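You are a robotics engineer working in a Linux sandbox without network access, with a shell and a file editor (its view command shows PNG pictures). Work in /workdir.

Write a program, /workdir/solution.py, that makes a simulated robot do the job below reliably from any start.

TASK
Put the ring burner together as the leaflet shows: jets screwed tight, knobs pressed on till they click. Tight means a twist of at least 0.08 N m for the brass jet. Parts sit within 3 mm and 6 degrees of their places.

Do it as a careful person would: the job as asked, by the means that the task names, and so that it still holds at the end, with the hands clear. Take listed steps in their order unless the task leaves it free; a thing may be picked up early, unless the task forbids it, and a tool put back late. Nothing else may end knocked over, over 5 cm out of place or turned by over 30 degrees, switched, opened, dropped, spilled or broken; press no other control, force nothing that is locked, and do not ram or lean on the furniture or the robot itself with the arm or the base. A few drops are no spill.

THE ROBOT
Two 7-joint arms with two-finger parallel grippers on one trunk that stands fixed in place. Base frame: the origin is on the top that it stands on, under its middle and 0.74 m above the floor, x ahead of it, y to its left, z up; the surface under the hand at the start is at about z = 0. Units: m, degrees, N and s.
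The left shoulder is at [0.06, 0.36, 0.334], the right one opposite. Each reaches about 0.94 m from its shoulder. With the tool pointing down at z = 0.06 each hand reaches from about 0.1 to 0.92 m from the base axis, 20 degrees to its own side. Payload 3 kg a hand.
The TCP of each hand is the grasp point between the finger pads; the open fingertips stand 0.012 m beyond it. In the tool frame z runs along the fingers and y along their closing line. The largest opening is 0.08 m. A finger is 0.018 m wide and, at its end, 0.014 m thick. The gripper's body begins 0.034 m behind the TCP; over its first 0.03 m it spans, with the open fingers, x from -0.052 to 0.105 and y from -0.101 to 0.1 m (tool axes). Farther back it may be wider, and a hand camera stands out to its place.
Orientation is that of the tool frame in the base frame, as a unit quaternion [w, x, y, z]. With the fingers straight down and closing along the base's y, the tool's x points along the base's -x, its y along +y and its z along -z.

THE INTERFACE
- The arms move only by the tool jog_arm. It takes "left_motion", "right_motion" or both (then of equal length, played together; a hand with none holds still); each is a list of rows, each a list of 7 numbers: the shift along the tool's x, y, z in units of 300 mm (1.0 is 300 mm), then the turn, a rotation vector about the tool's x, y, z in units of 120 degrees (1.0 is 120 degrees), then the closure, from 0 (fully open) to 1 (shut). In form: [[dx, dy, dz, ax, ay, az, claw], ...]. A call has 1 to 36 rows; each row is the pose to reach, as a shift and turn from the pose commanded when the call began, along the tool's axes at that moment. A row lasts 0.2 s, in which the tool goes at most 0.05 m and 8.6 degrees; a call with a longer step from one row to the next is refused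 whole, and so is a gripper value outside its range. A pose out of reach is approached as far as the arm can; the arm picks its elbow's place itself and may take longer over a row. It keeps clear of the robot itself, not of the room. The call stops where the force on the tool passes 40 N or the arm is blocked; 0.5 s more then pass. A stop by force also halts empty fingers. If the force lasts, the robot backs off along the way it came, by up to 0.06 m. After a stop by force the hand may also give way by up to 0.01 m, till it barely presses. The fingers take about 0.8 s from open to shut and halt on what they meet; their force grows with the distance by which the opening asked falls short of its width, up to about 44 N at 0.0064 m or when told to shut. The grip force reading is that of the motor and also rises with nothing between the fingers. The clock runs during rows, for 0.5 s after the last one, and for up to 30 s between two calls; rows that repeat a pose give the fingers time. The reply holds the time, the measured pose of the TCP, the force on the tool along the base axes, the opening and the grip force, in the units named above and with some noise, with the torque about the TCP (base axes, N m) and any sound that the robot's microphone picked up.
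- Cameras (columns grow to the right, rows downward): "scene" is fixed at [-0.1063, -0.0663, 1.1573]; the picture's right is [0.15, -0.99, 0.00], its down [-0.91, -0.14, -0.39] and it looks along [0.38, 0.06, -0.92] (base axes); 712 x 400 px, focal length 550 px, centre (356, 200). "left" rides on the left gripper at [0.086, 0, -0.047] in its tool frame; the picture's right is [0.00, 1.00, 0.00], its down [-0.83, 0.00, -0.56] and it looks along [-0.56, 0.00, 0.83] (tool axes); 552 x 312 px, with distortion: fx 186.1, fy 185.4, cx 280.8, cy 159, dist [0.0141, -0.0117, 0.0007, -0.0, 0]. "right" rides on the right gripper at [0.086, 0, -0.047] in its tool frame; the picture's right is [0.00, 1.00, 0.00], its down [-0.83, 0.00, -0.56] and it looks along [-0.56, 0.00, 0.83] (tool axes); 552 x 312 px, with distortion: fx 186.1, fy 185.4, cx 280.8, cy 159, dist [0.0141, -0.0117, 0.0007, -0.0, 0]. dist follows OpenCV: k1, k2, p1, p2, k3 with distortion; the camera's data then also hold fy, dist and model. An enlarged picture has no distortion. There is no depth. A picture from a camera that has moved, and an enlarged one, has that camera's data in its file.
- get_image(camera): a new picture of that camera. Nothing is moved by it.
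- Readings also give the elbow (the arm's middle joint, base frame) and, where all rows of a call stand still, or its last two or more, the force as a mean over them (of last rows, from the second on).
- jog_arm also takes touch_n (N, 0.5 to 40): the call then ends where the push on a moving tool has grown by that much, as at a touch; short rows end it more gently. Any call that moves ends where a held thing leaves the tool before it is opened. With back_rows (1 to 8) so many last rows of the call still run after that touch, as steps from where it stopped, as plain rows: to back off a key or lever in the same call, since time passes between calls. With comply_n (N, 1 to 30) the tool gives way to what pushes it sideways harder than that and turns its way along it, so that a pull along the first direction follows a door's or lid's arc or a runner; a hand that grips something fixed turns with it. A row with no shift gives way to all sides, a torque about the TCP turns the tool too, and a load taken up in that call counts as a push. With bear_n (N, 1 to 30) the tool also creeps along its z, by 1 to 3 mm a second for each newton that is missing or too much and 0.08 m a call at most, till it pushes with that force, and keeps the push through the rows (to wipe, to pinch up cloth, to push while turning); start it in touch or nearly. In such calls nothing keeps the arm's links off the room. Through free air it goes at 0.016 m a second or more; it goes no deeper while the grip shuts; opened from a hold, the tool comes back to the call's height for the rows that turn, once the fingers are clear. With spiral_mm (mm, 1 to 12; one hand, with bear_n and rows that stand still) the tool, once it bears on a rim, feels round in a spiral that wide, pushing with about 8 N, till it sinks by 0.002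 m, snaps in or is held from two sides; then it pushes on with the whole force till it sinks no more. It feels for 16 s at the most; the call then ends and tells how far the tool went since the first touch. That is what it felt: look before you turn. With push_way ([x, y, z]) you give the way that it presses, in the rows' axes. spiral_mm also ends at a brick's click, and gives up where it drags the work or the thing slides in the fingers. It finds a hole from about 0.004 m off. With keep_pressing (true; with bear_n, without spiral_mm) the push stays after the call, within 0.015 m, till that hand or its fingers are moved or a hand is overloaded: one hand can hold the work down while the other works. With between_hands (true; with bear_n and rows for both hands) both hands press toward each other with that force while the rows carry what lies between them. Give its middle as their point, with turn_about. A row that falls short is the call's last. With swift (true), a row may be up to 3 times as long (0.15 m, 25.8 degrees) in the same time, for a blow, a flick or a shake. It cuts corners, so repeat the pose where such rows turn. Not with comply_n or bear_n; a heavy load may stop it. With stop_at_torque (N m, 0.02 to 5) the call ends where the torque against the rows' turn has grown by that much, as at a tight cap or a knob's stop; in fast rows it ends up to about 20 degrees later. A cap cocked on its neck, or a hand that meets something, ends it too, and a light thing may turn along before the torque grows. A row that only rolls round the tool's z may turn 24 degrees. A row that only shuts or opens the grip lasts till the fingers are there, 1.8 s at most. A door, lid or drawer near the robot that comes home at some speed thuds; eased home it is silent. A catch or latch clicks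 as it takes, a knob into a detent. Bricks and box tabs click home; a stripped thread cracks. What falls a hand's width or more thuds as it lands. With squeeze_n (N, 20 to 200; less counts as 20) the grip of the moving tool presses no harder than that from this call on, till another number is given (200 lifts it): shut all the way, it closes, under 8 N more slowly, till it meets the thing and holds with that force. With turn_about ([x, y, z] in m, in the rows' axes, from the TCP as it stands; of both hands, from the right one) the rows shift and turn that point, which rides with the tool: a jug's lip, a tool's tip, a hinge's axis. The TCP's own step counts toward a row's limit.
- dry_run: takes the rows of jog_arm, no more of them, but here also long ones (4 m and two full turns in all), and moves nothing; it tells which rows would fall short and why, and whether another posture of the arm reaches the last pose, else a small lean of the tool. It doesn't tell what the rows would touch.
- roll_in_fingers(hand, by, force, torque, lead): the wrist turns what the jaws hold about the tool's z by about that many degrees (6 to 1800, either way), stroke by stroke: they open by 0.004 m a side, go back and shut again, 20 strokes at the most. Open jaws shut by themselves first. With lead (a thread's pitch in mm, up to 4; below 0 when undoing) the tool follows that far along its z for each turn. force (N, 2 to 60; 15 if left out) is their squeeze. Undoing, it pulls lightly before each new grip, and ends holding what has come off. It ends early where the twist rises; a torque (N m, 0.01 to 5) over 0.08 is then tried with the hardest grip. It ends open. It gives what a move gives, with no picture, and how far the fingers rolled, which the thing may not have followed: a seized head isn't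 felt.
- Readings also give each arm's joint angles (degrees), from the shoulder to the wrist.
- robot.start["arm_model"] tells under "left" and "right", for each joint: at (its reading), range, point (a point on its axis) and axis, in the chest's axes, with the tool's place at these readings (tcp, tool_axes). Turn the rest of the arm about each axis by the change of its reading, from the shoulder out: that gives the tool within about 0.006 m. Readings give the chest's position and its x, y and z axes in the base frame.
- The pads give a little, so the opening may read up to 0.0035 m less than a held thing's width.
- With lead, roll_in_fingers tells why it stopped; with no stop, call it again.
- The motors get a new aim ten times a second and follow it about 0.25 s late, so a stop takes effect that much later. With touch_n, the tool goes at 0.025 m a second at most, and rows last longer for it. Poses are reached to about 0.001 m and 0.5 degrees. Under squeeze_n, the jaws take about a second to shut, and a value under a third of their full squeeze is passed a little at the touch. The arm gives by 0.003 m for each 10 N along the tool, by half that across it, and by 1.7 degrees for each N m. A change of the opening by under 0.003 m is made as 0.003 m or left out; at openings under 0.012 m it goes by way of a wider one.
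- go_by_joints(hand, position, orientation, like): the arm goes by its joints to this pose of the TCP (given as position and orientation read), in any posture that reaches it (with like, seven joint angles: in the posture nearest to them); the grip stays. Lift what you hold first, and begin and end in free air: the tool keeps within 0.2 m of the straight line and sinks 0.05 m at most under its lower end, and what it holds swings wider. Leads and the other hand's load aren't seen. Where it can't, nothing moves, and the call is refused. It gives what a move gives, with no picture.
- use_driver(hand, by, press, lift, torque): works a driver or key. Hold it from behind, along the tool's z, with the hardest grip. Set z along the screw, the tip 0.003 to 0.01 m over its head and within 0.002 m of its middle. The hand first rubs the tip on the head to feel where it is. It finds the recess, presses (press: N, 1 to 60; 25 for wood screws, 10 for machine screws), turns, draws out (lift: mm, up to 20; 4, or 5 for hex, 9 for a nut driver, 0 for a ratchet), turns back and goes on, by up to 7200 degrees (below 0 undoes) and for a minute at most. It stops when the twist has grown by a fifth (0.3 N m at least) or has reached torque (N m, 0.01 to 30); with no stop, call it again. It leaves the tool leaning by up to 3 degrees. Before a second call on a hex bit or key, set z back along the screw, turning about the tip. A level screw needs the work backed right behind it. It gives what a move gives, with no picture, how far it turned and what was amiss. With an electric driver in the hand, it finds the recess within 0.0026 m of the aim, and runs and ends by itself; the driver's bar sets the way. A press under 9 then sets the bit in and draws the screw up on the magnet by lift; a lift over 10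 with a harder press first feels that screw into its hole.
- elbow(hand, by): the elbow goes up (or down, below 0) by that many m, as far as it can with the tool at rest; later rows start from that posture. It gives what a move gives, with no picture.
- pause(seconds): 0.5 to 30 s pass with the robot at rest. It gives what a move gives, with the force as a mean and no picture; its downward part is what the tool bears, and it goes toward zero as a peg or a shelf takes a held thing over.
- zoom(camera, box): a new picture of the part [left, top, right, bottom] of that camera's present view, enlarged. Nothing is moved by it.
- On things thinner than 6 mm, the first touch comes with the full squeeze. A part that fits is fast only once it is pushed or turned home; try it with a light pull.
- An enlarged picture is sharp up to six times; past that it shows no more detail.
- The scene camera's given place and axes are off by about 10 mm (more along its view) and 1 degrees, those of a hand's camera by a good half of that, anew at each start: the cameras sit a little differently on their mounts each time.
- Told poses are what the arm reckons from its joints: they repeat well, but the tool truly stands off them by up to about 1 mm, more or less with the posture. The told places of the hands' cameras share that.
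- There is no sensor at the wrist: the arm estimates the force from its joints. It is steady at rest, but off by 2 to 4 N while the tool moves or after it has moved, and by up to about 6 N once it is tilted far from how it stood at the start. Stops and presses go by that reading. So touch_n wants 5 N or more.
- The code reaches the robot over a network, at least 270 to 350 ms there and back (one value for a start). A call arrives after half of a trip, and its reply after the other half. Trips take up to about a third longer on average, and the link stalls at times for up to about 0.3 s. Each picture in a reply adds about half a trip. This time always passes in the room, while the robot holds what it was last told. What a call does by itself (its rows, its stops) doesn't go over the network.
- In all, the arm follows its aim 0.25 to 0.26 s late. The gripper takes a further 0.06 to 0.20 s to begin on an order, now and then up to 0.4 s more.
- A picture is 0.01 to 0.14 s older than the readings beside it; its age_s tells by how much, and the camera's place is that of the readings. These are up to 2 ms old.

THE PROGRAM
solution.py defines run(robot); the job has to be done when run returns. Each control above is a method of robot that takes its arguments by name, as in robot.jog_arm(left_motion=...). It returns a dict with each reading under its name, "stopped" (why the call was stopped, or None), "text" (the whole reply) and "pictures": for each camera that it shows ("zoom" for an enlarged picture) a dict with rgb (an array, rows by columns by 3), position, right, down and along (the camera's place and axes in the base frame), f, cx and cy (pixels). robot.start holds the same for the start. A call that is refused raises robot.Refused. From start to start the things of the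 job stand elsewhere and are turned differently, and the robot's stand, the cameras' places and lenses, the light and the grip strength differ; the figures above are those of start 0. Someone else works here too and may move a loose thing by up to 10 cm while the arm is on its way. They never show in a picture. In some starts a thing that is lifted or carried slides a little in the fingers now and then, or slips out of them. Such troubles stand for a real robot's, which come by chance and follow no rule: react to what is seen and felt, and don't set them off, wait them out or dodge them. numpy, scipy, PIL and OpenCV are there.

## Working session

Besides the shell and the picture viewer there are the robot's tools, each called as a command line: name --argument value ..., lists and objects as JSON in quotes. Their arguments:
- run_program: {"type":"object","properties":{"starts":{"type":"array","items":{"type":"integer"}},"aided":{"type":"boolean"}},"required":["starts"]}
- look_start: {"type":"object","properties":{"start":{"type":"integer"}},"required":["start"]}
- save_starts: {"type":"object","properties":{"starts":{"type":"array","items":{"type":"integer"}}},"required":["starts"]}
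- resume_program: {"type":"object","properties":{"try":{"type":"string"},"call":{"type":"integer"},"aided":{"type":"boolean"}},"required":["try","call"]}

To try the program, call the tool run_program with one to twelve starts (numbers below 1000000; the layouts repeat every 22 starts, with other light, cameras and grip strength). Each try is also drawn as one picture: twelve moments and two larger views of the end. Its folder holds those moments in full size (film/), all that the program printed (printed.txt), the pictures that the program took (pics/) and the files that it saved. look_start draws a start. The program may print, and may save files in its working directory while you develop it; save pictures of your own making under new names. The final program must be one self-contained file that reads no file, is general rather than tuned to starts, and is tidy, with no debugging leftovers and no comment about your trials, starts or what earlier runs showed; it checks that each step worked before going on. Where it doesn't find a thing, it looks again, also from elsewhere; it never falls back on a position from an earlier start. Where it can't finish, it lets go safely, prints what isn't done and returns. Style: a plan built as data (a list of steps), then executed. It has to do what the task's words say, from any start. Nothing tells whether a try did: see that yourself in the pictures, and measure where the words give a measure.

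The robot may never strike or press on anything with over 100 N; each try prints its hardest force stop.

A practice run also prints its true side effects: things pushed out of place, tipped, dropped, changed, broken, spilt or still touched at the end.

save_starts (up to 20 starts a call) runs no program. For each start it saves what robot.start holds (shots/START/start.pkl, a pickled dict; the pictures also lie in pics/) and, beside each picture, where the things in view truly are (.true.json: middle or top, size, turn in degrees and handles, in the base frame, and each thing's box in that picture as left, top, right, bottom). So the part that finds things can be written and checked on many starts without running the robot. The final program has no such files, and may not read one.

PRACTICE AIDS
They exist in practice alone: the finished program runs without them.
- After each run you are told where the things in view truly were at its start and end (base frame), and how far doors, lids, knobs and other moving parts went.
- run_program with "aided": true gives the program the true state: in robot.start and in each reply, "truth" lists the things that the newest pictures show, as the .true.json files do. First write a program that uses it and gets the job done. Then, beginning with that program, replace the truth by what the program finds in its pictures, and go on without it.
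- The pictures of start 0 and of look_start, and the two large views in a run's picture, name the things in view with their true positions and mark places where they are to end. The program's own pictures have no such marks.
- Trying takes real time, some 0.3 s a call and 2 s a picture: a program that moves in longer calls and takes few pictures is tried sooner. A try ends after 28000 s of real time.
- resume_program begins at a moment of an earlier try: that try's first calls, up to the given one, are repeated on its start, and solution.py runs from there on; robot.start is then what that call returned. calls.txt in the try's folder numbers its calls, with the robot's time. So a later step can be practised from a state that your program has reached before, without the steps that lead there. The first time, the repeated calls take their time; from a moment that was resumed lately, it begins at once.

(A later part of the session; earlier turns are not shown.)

```bash
cd /workdir && cat src/f_room.py src/g_search.py
```

```text
# ---------------------------------------------------------------- keeping clear

FAR = 40 * MM
TRAVEL_HEIGHT = 0.17
ANY_SWAY = 90
# The left arm's posture out of the way, with its shoulder turned to leave room in front, and an easy one.
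PARKED, EASY = (-12, -16, 78, 128, 16, 56, 0), np.radians([0, 0, 0, 130, 0, 50, 0])
# Joint moves that leave a downward tool's orientation about as it is.
LEVEL_MOVES = np.array([(1, 0, 0, 0, 0, 0, 1), (0, 1, 0, -1, 0, 0, 0), (0, 0, 0, 1, 0, -1, 0)])
WALL = Shape([block(705, 900, -1500, 1500, 0, 1500), block(640, 900, 480, 1500, 70, 260)], step=100)
UNSEEN = Shape([Prism([[(520, 0), (680, 280), (800, 280), (800, 0)]], (-700, 700), ON_EDGE)], step=100)
POLE = Shape([block(-100, 92, -28, 28, 60, 128), Lathe([(0, 0), (48, 0), (48, 110), (42, 110), (42, 950), (0, 950)])],
             step=30)
FOOT = Shape([Prism([[(74, -40), (74, 40), (25, 97), (-20, 97), (-155, 75), (-155, -75), (-20, -97), (25, -97)]],
                    (0, 18)), Lathe([(0, 0), (70, 0), (58, 100), (56, 200), (0, 200)])], step=20)

# The robot keeps its arms out of this space around the pole, and its hands out of this one around each foot.
TRUNK = Shape([Lathe([(0, 0), (60, 0), (60, 950), (0, 950)])], step=30)
BARRED = Shape([Lathe([(0, 0), (100, 0), (100, 130), (94, 200), (0, 200)])], step=20)


def clearance(points, bodies, radii=0.0):
    """The least distance, up to FAR, from each set of points or balls to the placed shapes."""
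    sets = points.reshape(-1, *points.shape[-2:])
    radii, gaps = np.broadcast_to(radii, sets.shape[1]), np.full(len(sets), FAR)
    axes = np.ascontiguousarray(sets.transpose(2, 0, 1))
    low, high = axes.min(2), axes.max(2)
    for shape, T in bodies:
        middle = apply(T, shape.middle)[:, None]
        reach = (np.abs(T[:3, :3]) @ shape.half + radii.max() + FAR)[:, None]
        rows = np.flatnonzero(((low < middle + reach) & (high > middle - reach)).all(0))
        if len(rows):
            row, point = np.nonzero((np.abs(axes[:, rows] - middle[..., None]) < reach[..., None]).all(0))
            np.minimum.at(gaps, rows[row], shape.distance(apply(inverse(T), sets[rows[row], point])) - radii[point])
    return gaps.reshape(points.shape[:-2])


def finger_points(gap):
    return np.vstack([apply(T, FINGER.skin(3.5 * MM)) for T in finger_places(gap)])


def finger_corners(gap):
    return np.array(list(itertools.product((-9 * MM, 9 * MM), (-gap / 2, gap / 2), (12 * MM,))))


@dataclass(eq=False)
class Thing:
    """A part; it has no pose while it is held or lost."""
    kind: object
    T: np.ndarray
    fitted: bool = False
    clicked: bool = False


class Room:
    """The two arms among everything that they must not hit."""

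    def __init__(self, robot):
        self.arms = [Arm(robot, "left"), Arm(robot, "right")]
        self.fixtures = [(WALL, np.eye(4)), (POLE, np.eye(4))]
        self.fixtures += [(FOOT, pose(arm.links.shoulder * (1, 1, 0))) for arm in self.arms]
        self.barred = [(BARRED, T) for _, T in self.fixtures[2:]]
        self.board = self.frame = None
        self.holders, self.things = [], []
        self.shunned = []

    def other(self, arm):
        return self.arms[arm is self.arms[0]]

    def blame(self, arm, final):
        """How much speaks against a move of the arm to that pose, from like ones that went wrong."""
        return sum(weight for move, weight in self.shunned if move.arm is arm and close(move.final, final, 25, 20))

    def bodies(self, *left_out):
        if self.frame is None:
            return self.fixtures + [(UNSEEN, np.eye(4))]
        return (self.fixtures + [(LEAFLET, self.board), (BOARD, self.board)] + [(FRAME, self.frame)][FRAME in left_out:]
                + [(HOLDER, T) for T in self.holders]
                + [(thing.kind.shape, thing.T) for thing in self.things if thing.T is not None and thing not in left_out])

    @staticmethod
    def parked(arm):
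        return np.radians(PARKED) * np.where(np.arange(7) % 2, 1, arm.links.side)

    def is_parked(self, arm):
        return close(arm.T, arm.links.tool(self.parked(arm)), 30, 15)

    def arm_clearance(self, arm, q, beside=None):
        """How far the links keep from the room, from each other and from the other arm in the posture beside."""
        balls = arm.links.balls(q)
        moving = BALL_LINK >= 1
        links = moving & ~HAND_BALLS
        other = self.other(arm)
        if beside is None:
            beside = other.q if self.is_parked(other) else self.parked(other)
        across = np.linalg.norm(balls[:, moving, None] - other.links.balls(beside), axis=-1)
        across -= BALL_RADIUS[moving, None] + BALL_RADIUS + BALL_MARGIN
        return np.min([arm.links.own_clearance(balls), across.min((1, 2)),
                       clearance(balls[:, links], self.bodies() + [(TRUNK, np.eye(4))], BALL_RADIUS[links]),
                       (balls[:, links, 2] - BALL_RADIUS[links]).min(1) - 20 * MM], axis=0)

    def postures(self, arm, targets):
        """The easiest posture for each target and its cost, which is infinite where there is none."""
        q, reached = arm.links.postures(targets)
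        play, stretch = arm.links.play(q), np.maximum(1.5 - q[..., 3], 0)
        twist = np.abs(q[..., [2, 4]]).sum(2) + 0.2 * np.abs(q[..., 6] - (arm.links.low[6] + arm.links.high[6]) / 2)
        ease = np.where(reached & (play > 4) & (stretch < 0.7), twist + 8 * stretch + 3 * np.maximum(1 - play / 20, 0), np.inf)
        ranks, costs = ease.argsort(1).argsort(1), np.full(ease.shape, np.inf)
        for first, last in (0, 1), (1, 5), (5, 24):
            tried = (ranks >= first) & (ranks < last) & (ease < costs.min(1, keepdims=True))
            if tried.any():
                room = self.arm_clearance(arm, q[tried])
                costs[tried] = np.where(room > 8 * MM, ease[tried] + 3 * (1 - room / FAR), np.inf)
        return q[np.arange(len(q)), costs.argmin(1)], costs.min(1)

    def follow(self, arm, q, targets):
        """The postures near q that reach the targets, and which of them do so with room to spare."""
        q, reached = arm.links.follow(q, targets)
        return q, reached & (arm.links.play(q) > 4) & (self.arm_clearance(arm, q) > 8 * MM)

    def passage(self, arm):
        load = (arm.held.kind, arm.held_at) if arm.held else ()
        return Passage(self, arm, self.bodies() + self.barred, arm.gap, *load, beside=self.other(arm).q)

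    def rise(self, arm):
        """Takes the hand up to travelling height, by feel where no way is known to be clear."""
        q = self.passage(arm).raised(arm.q)
        if q is None:
            arm.creep(shifted(arm.T, 60 * MM * Z))
        elif q is not arm.q:
            with suppress(Shortfall):
                arm.glide(arm.links.tool(q))

    def cross(self, arm, q):
        """Takes the raised arm over everything and down into the posture q."""
        passage = self.passage(arm)
        stops = passage.route(arm.q, q)
        if stops is None:
            legs = passage.route(arm.q, self.parked(arm)), passage.route(self.parked(arm), q)
            if None in legs:
                raise Setback(f"the {arm.name} arm finds no clear way")
            stops = legs[0] + legs[1]
        for stop in stops:
            arm.swing(stop)
        if stops[-1] is not q:
            arm.glide(arm.links.tool(q), 20 * MM)

    def travel(self, arm, q, gap=None):
        """Takes the arm to the posture q, with the other one out of the way; empty fingers go to the gap."""
        other = self.other(arm)
        if not self.is_parked(other):
            self.rise(other)
            self.cross(other, self.parked(other))
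        regrip = gap is not None and abs(gap - arm.gap) > 2 * MM
        if np.abs(q - arm.q).max() < 0.35 and not regrip:
            if self.passage(arm).straight(arm.q, arm.links.tool(q)) is not None:
                return arm.glide(arm.links.tool(q), 15 * MM)
        self.rise(arm)
        if regrip:
            arm.set_gap(gap)
        self.cross(arm, q)

    def station(self, arm, eye, points):
        """Brings the hand camera to the eye point, turned so that it sees the points past the fingers."""
        turns = [pointing_down(yaw, tilt) for yaw in range(0, 360, 15) for tilt in (-35, -25, -15, 0, 15, 30)]
        poses = np.array([pose(eye - R @ CAMERA[:3, 3], R) for R in turns])
        spread = np.array([np.abs((arm.pixels(points, T) - (280, 120)) / (260, 120)).max() for T in poses])
        poses, spread = poses[np.argsort(spread)[:48]], np.sort(spread)[:48]
        q, costs = self.postures(arm, poses)
        costs += 6 * spread
        costs[clearance(apply(poses, self.passage(arm).points), self.bodies()) < 20 * MM] = np.inf
        if not np.isfinite(costs.min()):
            raise Setback(f"the {arm.name} camera can't get there")
        self.travel(arm, q[costs.argmin()], FULL_GAP)


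class Passage:
    """Ways for one arm past the bodies, with its fingers at the gap and maybe a part of some kind between them."""

    def __init__(self, room, arm, bodies, gap, kind=None, held_at=None, beside=None):
        self.room, self.arm, self.links, self.bodies, self.beside = room, arm, arm.links, bodies, beside
        load = [apply(held_at, kind.shape.skin()[::2])] if kind else []
        self.points = np.vstack([PALM.skin(10 * MM), finger_points(gap)[::2], *load])
        self.sway = kind.sway if kind else ANY_SWAY

    def leeway(self, q, thin=1):
        """For each posture how far the links and the hand keep from things, and the hand from the table."""
        hand = apply(self.links.tool(q), self.points[::thin])
        return np.c_[self.room.arm_clearance(self.arm, q, self.beside), clearance(hand, self.bodies),
                     hand[..., 2].min(1) - TRAVEL_HEIGHT + 45 * MM]

    def tilts(self, q):
        return np.degrees(np.arccos(np.clip(-self.links.tool(q)[:, 2, 2], -1, 1)))

    def straight(self, q, goal):
        """The posture in which a straight move from q to the goal ends, or None where that way isn't clear."""
        postures = self.links.trace(q, between(self.links.tool(q), goal, 15 * MM))
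        if postures is None or self.links.play(postures).min() < min(2, self.links.play(q) - 2):
            return None
        leeway = self.leeway(postures)[:, :2]
        return postures[-1] if np.all(leeway > np.minimum(leeway[0], 8 * MM) - 3 * MM) else None

    def raised(self, q):
        """The posture at or near travelling height that a straight move from q leads to, or None."""
        T = self.links.tool(q)
        outward = unit((T[:3, 3] - self.links.shoulder) * (1, 1, 0))
        for less, lean in itertools.product((0, 40 * MM), (0, 0.3, -0.3, 0.7)):
            rise = TRAVEL_HEIGHT - less - apply(T, self.points)[:, 2].min()
            end = q if rise < 5 * MM else self.straight(q, shifted(T, rise * (Z + lean * outward)))
            if end is not None:
                return end
        return None

    def route(self, start, end):
        """Postures to swing through from the posture start to over the posture end, or None."""
        end = self.raised(end)
        if start is None or end is None:
            return None
        ends = np.array([start, end])
        spare, steepest = self.leeway(ends, 3), self.tilts(ends).max() + self.sway

        def free(q):
            needed = (spare - 3 * MM + 15 * MM * np.abs(q[:, None] - ends).max(2, keepdims=True)).min(1)
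            return ((self.leeway(q, 3) > np.minimum(needed, 20 * MM)).all(1) & (self.tilts(q) < steepest)
                    & (self.links.play(q) > 1))

        def linked(a, b):
            return bool(free(np.linspace(a, b, int(np.degrees(np.abs(b - a).max()) / 4) + 3)[1:-1]).all())

        return [end] if linked(start, end) else detour(start, end, free, linked, len(self.room.shunned))


def detour(start, end, free, linked, seed):
    """A short chain of linked postures from start (left out) to end, sought among free ones drawn by chance."""
    chance, count = np.random.default_rng(seed), 500
    stops = start + (end - start) * (chance.uniform(-0.1, 1.1, (count, 1)) + chance.normal(0, 0.2, (count, 7))).clip(0, 1)
    stops[:, 1:6] += chance.uniform(-0.2, 1.2, (count, 1)).clip(0, 1) * (EASY - stops)[:, 1:6]
    stops += chance.normal(0, 0.2, (count, len(LEVEL_MOVES))) @ LEVEL_MOVES
    stops = np.vstack([start, end, stops[free(stops)][:150]])
    lengths = 0.5 + cdist(stops, stops)
    lengths[0, 1] = lengths[1, 0] = np.inf
    tried = set()
    while len(tried) < 400:
        before = dijkstra(lengths, indices=0, return_predecessors=True)[1]
        chain = [1]
        while chain[0] > 0:
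            chain.insert(0, before[chain[0]])
        if chain[0] < 0:
            return None
        for a, b in sorted(zip(chain, chain[1:]), key=min):
            if (a, b) not in tried and not linked(stops[a], stops[b]):
                lengths[a, b] = lengths[b, a] = np.inf
                lengths[max(a, b)] *= 1.05
            tried.add((a, b))
            if np.isinf(lengths[a, b]):
                break
        else:
            return list(stops[chain[1:-1]]) + [end]
    return None
# ---------------------------------------------------------------- finding things

CELL = 20 * MM
# A way of resting: the orientation, how many degrees the tilt may be off it, and how much to believe in it.
Attitude = namedtuple("Attitude", "R play belief")
Guess = namedtuple("Guess", "score T attitude")
LEVEL, OVERTURNED = Attitude(np.eye(3), 0.3, 1.0), Attitude(turn(Y, 180), 3, 0.75)


def attitudes(R, step, play, belief):
    return [Attitude(turn(Z, yaw) @ R, play, belief) for yaw in range(0, 360, step)]


SMALL_ATTITUDES = (LEVEL, OVERTURNED, *attitudes(turn(Y, 20), 45, 8, 0.87), *attitudes(turn(Y, 90), 15, 4, 1.0))
RING_ATTITUDES = (LEVEL, OVERTURNED, *attitudes(turn(Y, 6), 90, 4, 0.9))
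# A pan support stands, lies on a face, or rests on its back, on its top or on both its ends.
SUPPORT_ATTITUDES = (*attitudes(np.eye(3), 12, 0.4, 1), *attitudes(turn(X, 90), 12, 4, 0.8),
                     *attitudes(turn(X, -90), 12, 4, 0.8), *attitudes(turn(Y, 90), 12, 2, 0.7),
                     *attitudes(turn(Y, 180), 12, 2, 0.55), *attitudes(turn(Y, -63.3), 12, 2, 0.7))


def find_frame(views):
    """Roughly where the frame stands, from the pattern of its brass studs and stems."""
    marks = []
    for view in views:
        _, _, stats, middles = cv2.connectedComponentsWithStats(view.colours["brass"].astype(np.uint8))
        for area, point in zip(stats[1:, cv2.CC_STAT_AREA], view.cast(middles[1:], 40 * MM)):
            if 150 < area / (MM * view.scale(point)) ** 2 < 900:
                marks.append(point * (1, 1, 0))
    pattern, guesses = np.c_[STUDS + STEMS, np.zeros(5)] * MM, []
    for a, b in itertools.permutations(marks, 2):
        if abs(np.linalg.norm(b - a) - np.linalg.norm(pattern[2] - pattern[1])) < 12 * MM:
            T = pose((a + b) / 2, np.c_[np.cross(unit(b - a), Z), unit(b - a), Z])
            guesses.append((cKDTree(marks).query(apply(T, pattern))[0].max(), shifted(T, BOARD_TOP * Z)))
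    miss, T = min(guesses, key=lambda guess: guess[0], default=(np.inf, None))
    return T if miss < 14 * MM else None


def floors(places, bodies):
    """The points above these places of the table on which something could rest."""
    columns = np.insert(places, 2, 0, axis=1)[:, None] + np.arange(-1, 150, 2)[:, None] * MM * Z
    solid = (clearance(columns[..., None, :], bodies) < 0) | (columns[..., 2] < 0)
    top = solid[:, :-8] & ~np.any([solid[:, k:k - 8 or None] for k in range(1, 9)], axis=0)
    return columns[:, :-8][top] + MM * Z


def resting(shape, R, point):
    """The pose with that orientation in which the shape rests above the point."""
    return pose(point - (*R[:2] @ shape.middle, (shape.creases[0] @ R[2]).min()), R)


def guesses(kind, views, spots):
    """Scored first guesses at the poses of things of that kind that rest near the spots."""
    shape, hints = kind.shape, [view.hints(kind.colour) for view in views]
    probes = shape.skin()[::len(shape.skin()) // 40]
    for attitude in kind.attitudes:
        rest = resting(shape, attitude.R, np.zeros(3))
        shown, hinted = np.zeros((2, len(spots), len(views)), bool)
        for index, (view, away) in enumerate(zip(views, hints)):
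            near = view.holds(spots, -shape.radius * view.scale(view.cast(view.centre, 0)))
            points = spots[near, None] + apply(rest, probes)
            inside = view.holds(points)
            columns, rows = np.moveaxis(np.clip(view.project(points), 0, view.size - 1).astype(int), -1, 0)
            close = away[rows, columns] < 0.7 * CELL * view.focus / np.linalg.norm(points - view.eye, axis=-1)
            shown[near, index] = inside.mean(1) > 0.4
            hinted[near, index] = shown[near, index] & ((close & inside).sum(1) > 0.8 * inside.sum(1))
        for index in np.flatnonzero(hinted.sum(1) > 0.3 * shown.sum(1)):
            T, score = slide(shape, shifted(rest, spots[index]), itertools.compress(views, hinted[index]), 0.55 * CELL)
            yield Guess(score * attitude.belief, T, attitude)


def showing(views, shape, T):
    return [view for view in views if view.holds(apply(T, shape.creases[0][::20])).mean() > 0.3]


def headroom(shape, T, bodies):
    """How far a pose floats above what could carry it; below zero where it sinks in."""
    skin = apply(T, shape.skin())
    return np.minimum(clearance(skin, bodies), skin[..., 2].min(-1))


def settle(kind, guess, views, bodies):
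    """Fits a guess to the views, resting on something; gives the fitted guess and the share of its edges seen."""
    shape, play, views = kind.shape, guess.attitude.play, showing(views, kind.shape, guess.T)
    T = fit(shape, guess.T, views, certainty((8, 8, 0.5 + 0.3 * play), (play, play, 10)), bodies)[0]
    if play > 1:
        T = fit(shape, shifted(T, -headroom(shape, T, bodies) * Z), views, certainty((8, 8, 0.5), (play, play, 10)),
                bodies, reaches=(1.6, 0.9, 0.5))[0]
    share, count, cover = agreement(shape, T, views, bodies, kind.colour)
    share *= abs(headroom(shape, T, bodies)) < 4 * MM
    return Guess(share * np.sqrt(count) * guess.attitude.belief, T, guess.attitude), share * min(1.0, cover / 0.6)


def unlike(kind, A, B):
    degrees = angle(A[:3, 2], B[:3, 2]) if len(kind.turns) > 1 else apart(A, B)[1]
    return degrees > 17 or abs(A[2, 3] - B[2, 3]) > 6 * MM


def turned_right(kind, T, views, bodies):
    """Settles a round thing's turn about its axis: by its holes, or else with its y axis level."""
    shape, axis = kind.shape, T[:3, 2] * (-1 if kind.reversible and T[2, 2] < 0 else 1)
    if shape.bores and views:
        views = showing(views, shape, T)
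        T = max((T @ mm(R=turn(Z, degrees)) for degrees in range(0, 180, 2)), key=lambda U: slide(shape, U, views, 0)[1])
        return fit(shape, T, views, certainty((2, 2, 0.5), (0.5, 0.5, 3)), bodies)[0]
    if len(kind.turns) <= 2:
        return T
    heading = np.degrees(np.arctan2(axis[1], axis[0])) if np.hypot(*axis[:2]) > 0.02 else 0
    R = swing(turn(Z, heading) @ turn(Y, angle(axis, Z)) @ Z, axis) @ turn(Z, heading) @ turn(Y, angle(axis, Z))
    return pose(apply(T, shape.middle * Z) - R @ (shape.middle * Z), R)


def explain(views, kind, T):
    for view in views:
        if view.holds(apply(T, kind.shape.creases[0])).any():
            view.explain(kind.shape, T, {"grey": ["black"], "black": []}.get(kind.colour, [kind.colour]))


def search(kind, count, views, places, bodies, expected=None):
    """The poses of up to so many things of that kind near the places; the views no longer show them afterwards."""
    shape, bodies, found, misses = kind.shape, list(bodies), [], 0
    spots = np.vstack([floors(places + step, bodies) - (*step, 0) for step in CELL * square(1)[[1, 3, 4, 5, 7]]])
    ranked = sorted(guesses(kind, views, np.unique(spots.round(4), axis=0)), key=lambda guess: -guess.score)
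    ranked = [guess for guess in ranked if guess.score > 0]
    if expected is not None:
        nearest = min(kind.attitudes, key=lambda attitude: angle(attitude.R[:, 2], expected[:3, 2]))
        ranked.append(Guess(0, expected, nearest._replace(belief=1.1 * nearest.belief)))
    while ranked and len(found) < count and misses < 6:
        middles = np.array([apply(guess.T, shape.middle) for guess in ranked])
        near = np.linalg.norm(middles - middles[0], axis=1) < min(shape.radius, 25 * MM)
        rivals = []
        for guess in itertools.compress(ranked, near):
            if guess.T is expected or (len(rivals) < 7 and guess.score > 0.6 * ranked[0].score
                                       and all(unlike(kind, guess.T, rival.T) for rival in rivals)):
                rivals.append(guess)
        ranked = list(itertools.compress(ranked, ~near))
        best, share = max((settle(kind, rival, views, bodies) for rival in rivals), key=lambda pair: pair[0].score)
        if share < (0.3 if kind.colour == "grey" else 0.18):
            misses += 1
            continue
        found.append(turned_right(kind, best.T, views, bodies))
        bodies.append((shape, found[-1]))
        explain(views, kind, found[-1])
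        ranked = [guess for guess in ranked if clearance(apply(guess.T, shape.skin()[::7]), bodies[-1:]) > 0]
    return found
```

```bash
cd /workdir && cat src/h_moves.py src/j_plan.py
```

```text
# ---------------------------------------------------------------- choosing grips and ways

HOVER = 55 * MM
TABLE = np.stack(np.meshgrid(np.arange(0.04, 0.72, CELL), np.arange(-0.84, 0.76, CELL)), -1).reshape(-1, 2)
UPRIGHT, LYING = 0, 90
# The room in mm that the fingers and the rest of the hand need. Less is asked of a move the further it has come.
Margins = namedtuple("Margins", "fingers palm")
PICK_PLANNED, PICK_SEEN = Margins(0.7, 3), Margins(0, 1.5)
SEAT_PLANNED, SEAT_HELD, SEAT_SEEN = Margins(-1.2, 4.5), Margins(-1.8, 2.5), Margins(-2.5, 1.5)
# What a move costs more each time that it went wrong or that the arm fell short in it, and when it is given up.
WENT_WRONG, FELL_SHORT, GIVEN_UP = 6, 25, 45
# The tool comes to the hover pose in the posture q and goes on to the final pose with its fingers at the gap.
# The part, so wide between the pads, has the pose held_at in the tool's frame.
Move = namedtuple("Move", "cost arm q hover final gap width held_at")


def nudged(move, final):
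    """The move with a slightly different final pose, or None where that is far from its own."""
    if close(final, move.final, 8, 6):
        return move._replace(final=final, hover=shifted(final, move.hover[:3, 3] - move.final[:3, 3]))
    return None


def varied(options, count):
    """So many of the first moves, leaving out those that are much like an earlier one."""
    given = []
    for move in options:
        if not any(move.arm is other.arm and np.abs(move.q - other.q).max() < 0.6 for other in given):
            given.append(move)
            yield move
            if len(given) == count:
                return


def grip_poses(grip):
    """Tool poses in a part's frame, the same once the closing fingers have turned the part into line, and their costs."""
    found = []
    for tip, lean, degrees, aside, skew in itertools.product(*grip[1:6]):
        height, lined_up = tip + 6 * abs(np.cos(np.radians(lean))) + 9 * abs(np.sin(np.radians(lean))), 90 * round(skew / 90)
        T = mm(R=turn(Z, degrees)) @ mm(*aside, height, turn(Y, 180 + lean)) @ mm(z=-6)
        found.append((T @ mm(R=turn(Z, skew)), T @ mm(R=turn(Z, lined_up)),
                      abs(lean) / 15 + 1.5 * grip.tips.index(tip) + abs(skew - lined_up) / 5))
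    return map(np.array, zip(*found))


def hand_costs(poses, gap, bodies, own=(), margins=PICK_PLANNED):
    """What it costs that the hand comes near things at these poses; infinite where it touches them or its own part."""
    fingers, costs = finger_points(gap), np.zeros(len(poses))
    tips = fingers[:, 2] > 7 * MM
    for points, needed, ample in [(fingers[tips], margins.fingers, 0.7), (PALM.skin(10 * MM), margins.palm, 15),
                                  (fingers[~tips], margins.fingers, 5)]:
        for chunk in np.array_split(np.flatnonzero(np.isfinite(costs)), len(poses) // 200 + 1):
            if len(chunk):
                placed = apply(poses[chunk], points)
                room = np.minimum(clearance(placed, bodies), placed[..., 2].min(1)) / MM
                free = np.minimum(room, clearance(placed, own) / MM) > needed
                costs[chunk] += np.where(free, 3 * np.maximum(1 - room / ample, 0), np.inf)
    return costs


def hover_poses(finals, backs, gap, bodies, margins):
    """For each final pose the first of the poses so far back from which the hand gets there, and which have one."""
    palm, fingers = PALM.skin(10 * MM), finger_points(gap)
    needed = np.repeat((margins.palm, margins.fingers), (len(palm), len(fingers))) * MM - 0.5 * MM
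    hovers, found = finals.copy(), np.zeros(len(finals), bool)
    for back in backs:
        free = ~found
        for share in 1, 0.65, 0.3:
            hands = apply(shifted(finals, share * back)[free], np.vstack([palm, fingers]))
            free[free] = clearance(hands, bodies, needed) > 0
        hovers[free], found = shifted(finals, back)[free], found | free
    return hovers, found


def moves(room, arms, finals, ways_in, costs, gap, width, holds):
    """Moves to the cheaper final poses from the hover poses that ways_in gives for them, the best first."""
    order = np.argsort(costs)[:min(720, np.isfinite(costs).sum())]
    holds, found = np.broadcast_to(holds, finals.shape), {arm: [] for arm in arms}
    for first in range(0, len(order), 72):
        wanting = [arm for arm in arms if len(found[arm]) < 6]
        if not wanting:
            break
        hovers, free = ways_in(finals[order[first:first + 72]])
        hovers, chosen = hovers[free], order[first:first + 72][free]
        for arm in wanting if free.any() else ():
            q, strains = room.postures(arm, finals[chosen])
            q, good = room.follow(arm, q, hovers)
            places = hovers[:, :3, 3]
            rises, outward = np.maximum(TRAVEL_HEIGHT - places[:, 2:], 0), unit((places - arm.links.shoulder) * (1, 1, 0))
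            good &= np.isfinite(strains) & np.any(
                [room.follow(arm, q, shifted(hovers, rises * (Z + lean * outward)))[1] for lean in (0, 0.7)], axis=0)
            for index, hover, posture, strain in zip(chosen[good], hovers[good], q[good], strains[good]):
                way, blame = np.abs(posture - arm.q).max(), room.blame(arm, finals[index])
                cost = costs[index] + strain + min(2.0, 3 * way) + 0.15 * way + blame
                if blame < GIVEN_UP:
                    found[arm].append(Move(cost, arm, posture, hover, finals[index], gap, width, holds[index]))
    return sorted(itertools.chain(*found.values()), key=lambda move: move.cost)


def from_above(height, gap, bodies, margins):
    return lambda finals: hover_poses(finals, [height * MM * Z], gap, bodies, margins)


def picks(room, kind, T, grip, bodies, price=lambda held_at: 0.0):
    """Moves that bring the open fingers round a part at T; the price of a hold says how well it serves later."""
    poses, lined_up, costs = grip_poses(grip)
    centred = T @ poses
    possible = (centred[:, 2, 2] < -0.3) & (np.abs(centred[:, 2, 1]) < (0.45 if abs(T[2, 2]) > 0.7 else 0.15))
    possible &= angle(T[:3, 2], Z) <= grip.steepest
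    costs = costs[possible] + 4 * np.abs(centred[possible, 2, 1])
    lifts = np.array([0, 1.5, 3, 4.5][:2 if T[2, 2] > 0.99 else 4])
    centred, lined_up = (np.vstack([shifted(T @ column[possible], lift * MM * Z) for lift in lifts])
                         for column in (poses, lined_up))
    holds = np.linalg.inv(lined_up) @ T
    costs = (costs + lifts[:, None]).ravel() + [price(held_at) for held_at in holds]
    centred, holds, costs = (column[np.isfinite(costs)] for column in (centred, holds, costs))
    for rank, (margin, sweep) in enumerate(grip.openings if len(costs) else ()):
        finals, gap = centred @ mm(y=sweep), (grip.width + 2 * (margin + abs(sweep))) * MM
        total = costs + 2 * rank + hand_costs(finals, gap, bodies, [(kind.shape, T)])
        if sweep:
            total += hand_costs(finals, grip.width * MM, bodies)
            total[np.abs(headroom(kind.shape, finals @ holds, bodies) - headroom(kind.shape, T, bodies)) > MM] = np.inf

        def ways_in(finals):
            backs = -finals[:, :3, 2], Z, unit(Z * 2 + finals[:, :3, 2] * (1, 1, 0))
            return hover_poses(finals, [HOVER * back for back in backs], gap, bodies + [(kind.shape, T)], PICK_PLANNED)

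        yield from moves(room, room.arms, finals, ways_in, total, gap, grip.width * MM, holds)


def seating_costs(kind, finals, gap, bodies, margins):
    return hand_costs(shifted(finals, kind.stop * MM * Z), gap, bodies, margins=margins)


def seatings(room, arm, kind, held_at, width, seat, bodies, margins=SEAT_PLANNED):
    """Moves that put a held part on its seat."""
    if angle(held_at[:3, 2], -Z) > max(abs(lean) for grip in kind.grips for lean in grip.leans) + 5:
        return []
    finals = np.array([seat @ mm(R=turn(Z, degrees)) @ inverse(held_at) for degrees in kind.turns])
    gap = width + kind.slack * MM
    return moves(room, [arm], finals, from_above(kind.entry + 22, gap, bodies, margins),
                 seating_costs(kind, finals, gap, bodies, margins), gap, width, held_at)


def righting(kind, held_at, aim):
    """The tool's tilt that sets a held part down nearest to the aimed tilt, and how far it stays off it."""
    hand = np.vstack([finger_corners(0), PALM.creases[0]])
    tilts = np.arange(-70, 71)
    ups = np.c_[np.sin(np.radians(tilts)), np.zeros(len(tilts)), -np.cos(np.radians(tilts))]
    needed = np.where(hand[:, 2] > 0, 0.8 * MM, 6 * MM)
    drops = (ups @ apply(held_at, kind.shape.creases[0][::5]).T).min(1) - (ups @ hand.T - needed).min(1)
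    misses = np.abs(np.degrees(np.arccos(np.clip(ups @ held_at[:3, 2], -1, 1))) - aim)
    misses = np.where(drops > 0, 200 + 10 * drops / MM, misses)
    best = np.argmin(misses + np.abs(tilts) / 10)
    return tilts[best], misses[best]


def free_spots(room, shape, near, bodies):
    """Level places on the board or the table with room around them, spread out, the nearest first."""
    spots = floors(TABLE[(TABLE[:, 0] > 0.16) & (TABLE[:, 0] < 0.52) & (np.abs(TABLE[:, 1]) < 0.66)], bodies)
    spots = spots[spots[:, 2] < BOARD_TOP + 2 * MM]
    ring = circle(shape.radius + 10 * MM, 0, 10 * MM)[0]
    under = clearance((spots[:, None] + ring - 2 * MM * Z)[..., None, :], [(BOARD, room.board)]) < 0
    level = under.all(1) | (spots[:, 2] < 2 * MM) & ~under.any(1)
    around = np.vstack([circle(radius * shape.radius, z * MM, 10 * MM)[0] for z in (15, 60) for radius in (0.1, 0.5, 1)])
    others = [body for body in bodies if body[0] is not BOARD]
    chosen = []
    for spot in sorted(spots[level & (clearance(spots[:, None] + around, others) > 22 * MM)],
                       key=lambda spot: np.linalg.norm(spot - near)):
        if len(chosen) < 14 and all(np.linalg.norm(spot - other) > 35 * MM + 5 * MM * len(chosen) for other in chosen):
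            chosen.append(spot)
    return chosen


def set_downs(room, arm, kind, held_at, width, tilt, spot, bodies):
    """Moves that put a held part down on the spot, with the tool at that tilt."""
    finals = np.array([resting(kind.shape, pointing_down(yaw, tilt) @ held_at[:3, :3], spot) @ inverse(held_at)
                       for yaw in range(0, 360, 20)])
    gap = width + 12 * MM
    finals = shifted(finals, max(spot[2] + MM - apply(finals[0], finger_points(gap))[:, 2].min(), 0) * Z)
    return moves(room, [arm], finals, from_above(30, gap, bodies, PICK_PLANNED), hand_costs(finals, gap, bodies),
                 gap, width, held_at)


def come_to_rest(kind, T, aim):
    """The pose that a part takes when it is let go at T, close to the aimed tilt."""
    R = swing(T[:3, 2], Z if aim == UPRIGHT else T[:3, 2] * (1, 1, 0)) @ T[:3, :3]
    ground = np.r_[apply(T, kind.shape.middle)[:2], apply(T, kind.shape.creases[0])[:, 2].min()]
    return turned_right(kind, resting(kind.shape, R, ground), [], [])


class Planner:
    """Chooses how a part gets to its seat: straight from where it lies, or by way of setting it down anew."""

    def __init__(self, room, kind, seat, bodies):
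        self.room, self.kind, self.seat, self.bodies = room, kind, seat, bodies + room.barred
        self.seating_costs, self.onward_costs = {}, {}

    def can_come(self, move):
        """Whether the empty hand gets to the move."""
        return Passage(self.room, move.arm, self.bodies, move.gap).route(Room.parked(move.arm), move.q) is not None

    def can_carry(self, q, move):
        """Whether the loaded hand gets from the posture q to the move."""
        passage = Passage(self.room, move.arm, self.bodies, move.width, self.kind, move.held_at)
        return passage.route(passage.raised(q), move.q) is not None

    def seating(self, arm, q, held_at, width, margins=SEAT_PLANNED):
        """The best move that takes the held part from the posture q to its seat, or None."""
        options = seatings(self.room, arm, self.kind, held_at, width, self.seat, self.bodies, margins)
        return next((move for move in options[:2] + options[2::3][:3] if self.can_carry(q, move)), None)

    def seating_cost(self, move):
        axes = move.held_at[:3, 2:].round(3).ravel(), move.held_at[:3, 0].round(1) * (self.kind.turns != ALL_ROUND)
        key = (move.arm, *np.concatenate(axes))
        if key not in self.seating_costs:
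            options = seatings(self.room, move.arm, self.kind, move.held_at, move.width, self.seat, self.bodies)
            self.seating_costs[key] = options[0].cost if options else np.inf
        return self.seating_costs[key]

    def direct(self, T):
        """The best move that takes the part at T in a hold in which it can be seated, or None."""
        best = None
        for rank, grip in enumerate(self.kind.grips):
            bound = best.cost - 1 if best else np.inf
            if bound < 6 + 3 * rank:
                break
            options = [move._replace(cost=move.cost + 2 * rank + self.seating_cost(move) / 2)
                       for move in itertools.islice(picks(self.room, self.kind, T, grip, self.bodies), 40)]
            options = sorted((move for move in options if move.cost < bound), key=lambda move: move.cost)
            best = next((move for move in varied(options, 4)
                         if self.can_come(move) and self.seating(move.arm, move.q, move.held_at, move.width)), best)
        return best

    def righting_picks(self, T, aim):
        """Moves that take the part at T in a hold in which it can be set down at the aimed tilt."""

        def price(held_at):
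            miss = righting(self.kind, held_at, aim)[1]
            return miss / 5 if miss < 0.85 * self.kind.regrips[aim].play else np.inf

        for grip in self.kind.regrips[aim].grips:
            yield from varied(picks(self.room, self.kind, T, grip, self.bodies, price), 4)

    @cached_property
    def spots(self):
        return free_spots(self.room, self.kind.shape, self.seat[:3, 3], self.bodies)

    def onward_cost(self, move, aim):
        """What it costs to take the part on from where the move sets it down at the aimed tilt."""
        T = come_to_rest(self.kind, move.final @ move.held_at, aim)
        key = tuple(T[:3, 2:].round(2).ravel())
        if key not in self.onward_costs:
            onward = self.direct(T) if aim == UPRIGHT else self.indirect(T, [UPRIGHT])
            self.onward_costs[key] = onward.cost if onward else np.inf
        return self.onward_costs[key]

    def put_down(self, arm, q, held_at, width, aim, anyhow=False, content=np.inf):
        """The best move from the posture q that sets the part down at the aimed tilt in a handy place, or anyhow.

        The search ends at the first place from which taking the part on costs less than content."""
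        tilt, miss = righting(self.kind, held_at, aim)
        if miss >= self.kind.regrips[aim].play and not anyhow:
            return None
        options = [move._replace(cost=move.cost + 0.2 * rank + 2 * choice) for rank, spot in enumerate(self.spots)
                   for choice, move in enumerate(varied(
                       set_downs(self.room, arm, self.kind, held_at, width, tilt, spot, self.bodies), 2))]
        priced = ((0 if anyhow else self.onward_cost(move, aim), move) for move in sorted(options, key=lambda move: move.cost))
        found = []
        for onward, move in itertools.islice((pair for pair in priced if np.isfinite(pair[0])), 6):
            if self.can_carry(q, move):
                found.append(move._replace(cost=move.cost + onward))
                if onward < content:
                    break
        return min(found, key=lambda move: move.cost, default=None)

    def parking(self, arm, anyhow):
        """The best move that sets the arm's part down, upright if its hold allows that, and the aimed tilt."""
        aims = [aim for aim, regrip in self.kind.regrips.items() if righting(self.kind, arm.held_at, aim)[1] < regrip.play]
        for aim, forced in [(aim, False) for aim in aims[:1]] + anyhow * [(min(aims, default=UPRIGHT), True)]:
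            if move := self.put_down(arm, arm.q, arm.held_at, arm.held_width, aim, forced, 16 if aim == UPRIGHT else 28):
                return move, aim
        return None, None

    def indirect(self, T, aims=(UPRIGHT, LYING)):
        """The best move that takes the part at T so that it can be set down in a handier way, or None."""
        for aim in filter(self.kind.regrips.get, aims if T[2, 2] < 0.7 else [UPRIGHT]):
            for move in self.righting_picks(T, aim):
                if self.can_come(move) and self.put_down(move.arm, move.q, move.held_at, move.width, aim):
                    return move._replace(cost=move.cost + 10 + aim)
        return None
# ---------------------------------------------------------------- the plan (lengths in mm, angles in degrees)

ALL_ROUND = tuple(range(0, 360, 15))
ANY_LEAN = [lean for lean in range(-175, 181, 5) if abs(lean) <= 70 or lean % 15 == 0]
# A family of grips: the width between the pads, how far over the part's foot the fingertips may end, how far the tool
# may lean off the part's axis, the turns about that axis at which it may come, how far off the axis, its own turns,
# its openings (the room that an open finger leaves, and how far the closing fingers sweep the part along), and how
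# far the part may be tilted.
Grip = namedtuple("Grip", "width tips leans approaches asides skews openings steepest",
                  defaults=((0,), ALL_ROUND, ((0, 0),), (0,), ((5, 0), (2.5, 0)), 180))
# A way of setting a part down: how many degrees off the aimed tilt it may be let go, and the grips that take it for that.
Regrip = namedtuple("Regrip", "play grips")


def leaning(width, tips, approaches=ALL_ROUND):
    return tuple(Grip(width, tips, leans, approaches) for leans in ((0,), (-15, 15), (-30, 30)))


@dataclass(frozen=True, eq=False)
class Kind:
    name: str
    shape: Shape
    colour: str
    grips: tuple                        # those in which it can be seated, the better ones first
    regrips: dict                       # the ways of setting it down, by their tilts
    entry: float                        # the height over its seat at which it begins to meet its mates
    turns: tuple = ALL_ROUND            # the turns about its axis at which it sits right
    stop: float = 0                     # the height over its seat below which the hand can't follow it
    slack: float = 7                    # how far the fingers open to let it go there
    sway: float = ANY_SWAY              # how far it may tilt on the way
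    reversible: bool = False
    attitudes: tuple = SMALL_ATTITUDES


def small(name, shape, colour, grips, **others):
    """A kind of round part that fits between the fingers and may lie any way."""
    usual, length = grips[0], 2 * shape.middle[2] / MM
    sweep = (FULL_GAP / MM - usual.width) / 2 - 2.5
    leaned = usual._replace(leans=ANY_LEAN)
    swept = leaned._replace(openings=[(2.5, share * sweep) for share in (-0.5, 0.5, -1, 1)])
    shallow = Grip(usual.width, (max(usual.tips) + 3, max(usual.tips) - 3), range(-40, 41, 5), asides=((-7, 0), (7, 0)),
                   openings=[(2.5, share * sweep) for share in (0, -0.5, 0.5)], steepest=25)
    skewed = usual._replace(leans=(-90, 90), skews=(-30, -15, 15, 30), openings=((9, 0),))
    endwise = Grip(length, (length / 2 - 9,), (-90, 90), skews=(75, 90, 105), openings=((7, 0),))
    regrips = {UPRIGHT: Regrip(26, (leaned, shallow, swept)), LYING: Regrip(26, (leaned, skewed, endwise, swept))}
    return Kind(name, shape, colour, grips, regrips, **others)


def ring(name, shape, colour, **others):
    """A kind of large, heavy ring, which is taken across its band and kept level."""
    grips = (Grip(45, (5,), asides=((0, -68), (0, 68))),)
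    return Kind(name, shape, colour, grips, {UPRIGHT: Regrip(26, grips)}, slack=3.5, sway=8,
                attitudes=RING_ATTITUDES, **others)


SUPPORT_GRIPS = (*leaning(10, (66,), (180,)), Grip(10, (66,), (0, -15, 15), (0,)),
                 Grip(10, (74,), (35, 45), (180,), ((25, 0), (35, 0))))
BY_FACES = Grip(10, (66, 45, 20), ANY_LEAN, (0, 180))
BY_EDGES = Grip(21, (42, 30), (-65, -55, -45, 45, 55, 65), (90, 270), ((-4, 0), (4, 0)))
SUPPORT_REGRIPS = {UPRIGHT: Regrip(3, (BY_FACES, BY_EDGES)),
                   LYING: Regrip(26, (BY_FACES, Grip(21, (45, 30, 10), (-105, -90, -75, 75, 90, 105), (90, 270))))}
KINDS = {kind.name: kind for kind in [
    ring("flame ring", FLAME_RING, "brass", entry=6, stop=2),
    small("flame cap", CAP, "brass", (Grip(56, (5.5,)),), entry=5, stop=1.5, slack=3),
    small("collar", COLLAR, "copper", leaning(43.6, (2, 7, 11)), entry=60, stop=17, reversible=True),
    small("knob", KNOB, "red", leaning(33.5, (2, 6, 10)), entry=12),
    small("jet", JET, "brass", (Grip(17, (2,)),), entry=8.5),
    ring("burner ring", BURNER_RING, "grey", entry=7.5, turns=(0, 180)),
    small("tube", TUBE, "grey", leaning(36, (30, 18, 8)), entry=32),
    small("cup", CUP, "grey", leaning(56, (2, 7, 10)), entry=7.5),
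    Kind("pan support", SUPPORT, "black", SUPPORT_GRIPS, SUPPORT_REGRIPS, entry=27, turns=(0,),
         attitudes=SUPPORT_ATTITUDES)]}

# A step fastens a part of a kind on its seat in the frame, where it rests on the parts of the steps named as mates.
Step = namedtuple("Step", "name kind seat mates fasten")


def build_plan():
    studs = dict(zip(("middle", "right", "left"), STUDS))
    rows = [(f"{side} jet", "jet", mm(*at, 28), (), Job.screw) for side, at in studs.items()]
    rows += [(f"{side} tube", "tube", mm(*at, 20), (), Job.set_in) for side, at in studs.items()]
    rows += [(f"{side} collar", "collar", mm(*at, 23), (f"{side} tube",), Job.slip_over) for side, at in studs.items()]
    rows += [("cup", "cup", mm(z=75.4), ("middle tube",), Job.set_in),
             ("burner ring", "burner ring", mm(z=75.4), ("right tube", "left tube"), Job.set_in),
             ("flame ring", "flame ring", mm(z=87.4), ("burner ring",), Job.set_in),
             ("flame cap", "flame cap", mm(z=87.7), ("cup",), Job.set_in)]
    rows += [(f"pan support {number}", "pan support", at @ mm(z=35), (), Job.set_in)
             for number, at in enumerate(SOCKETS, 1)]
    rows += [(f"{side} knob", "knob", mm(*at, 36), (), Job.press) for side, at in zip(("right", "left"), STEMS)]
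    return [Step(name, KINDS[kind], seat, mates, fasten) for name, kind, seat, mates, fasten in rows]


def run(robot):
    plan = build_plan()
    job = Job(robot, plan)
    try:
        for step in plan:
            job.carry_out(step)
    except Setback as setback:
        print(f"Stopped: {setback}.")
    job.withdraw()
    undone = [step.name for step in plan if step.name not in job.done]
    print(f"Not done: {', '.join(undone)}." if undone else "The burner is put together.")
```

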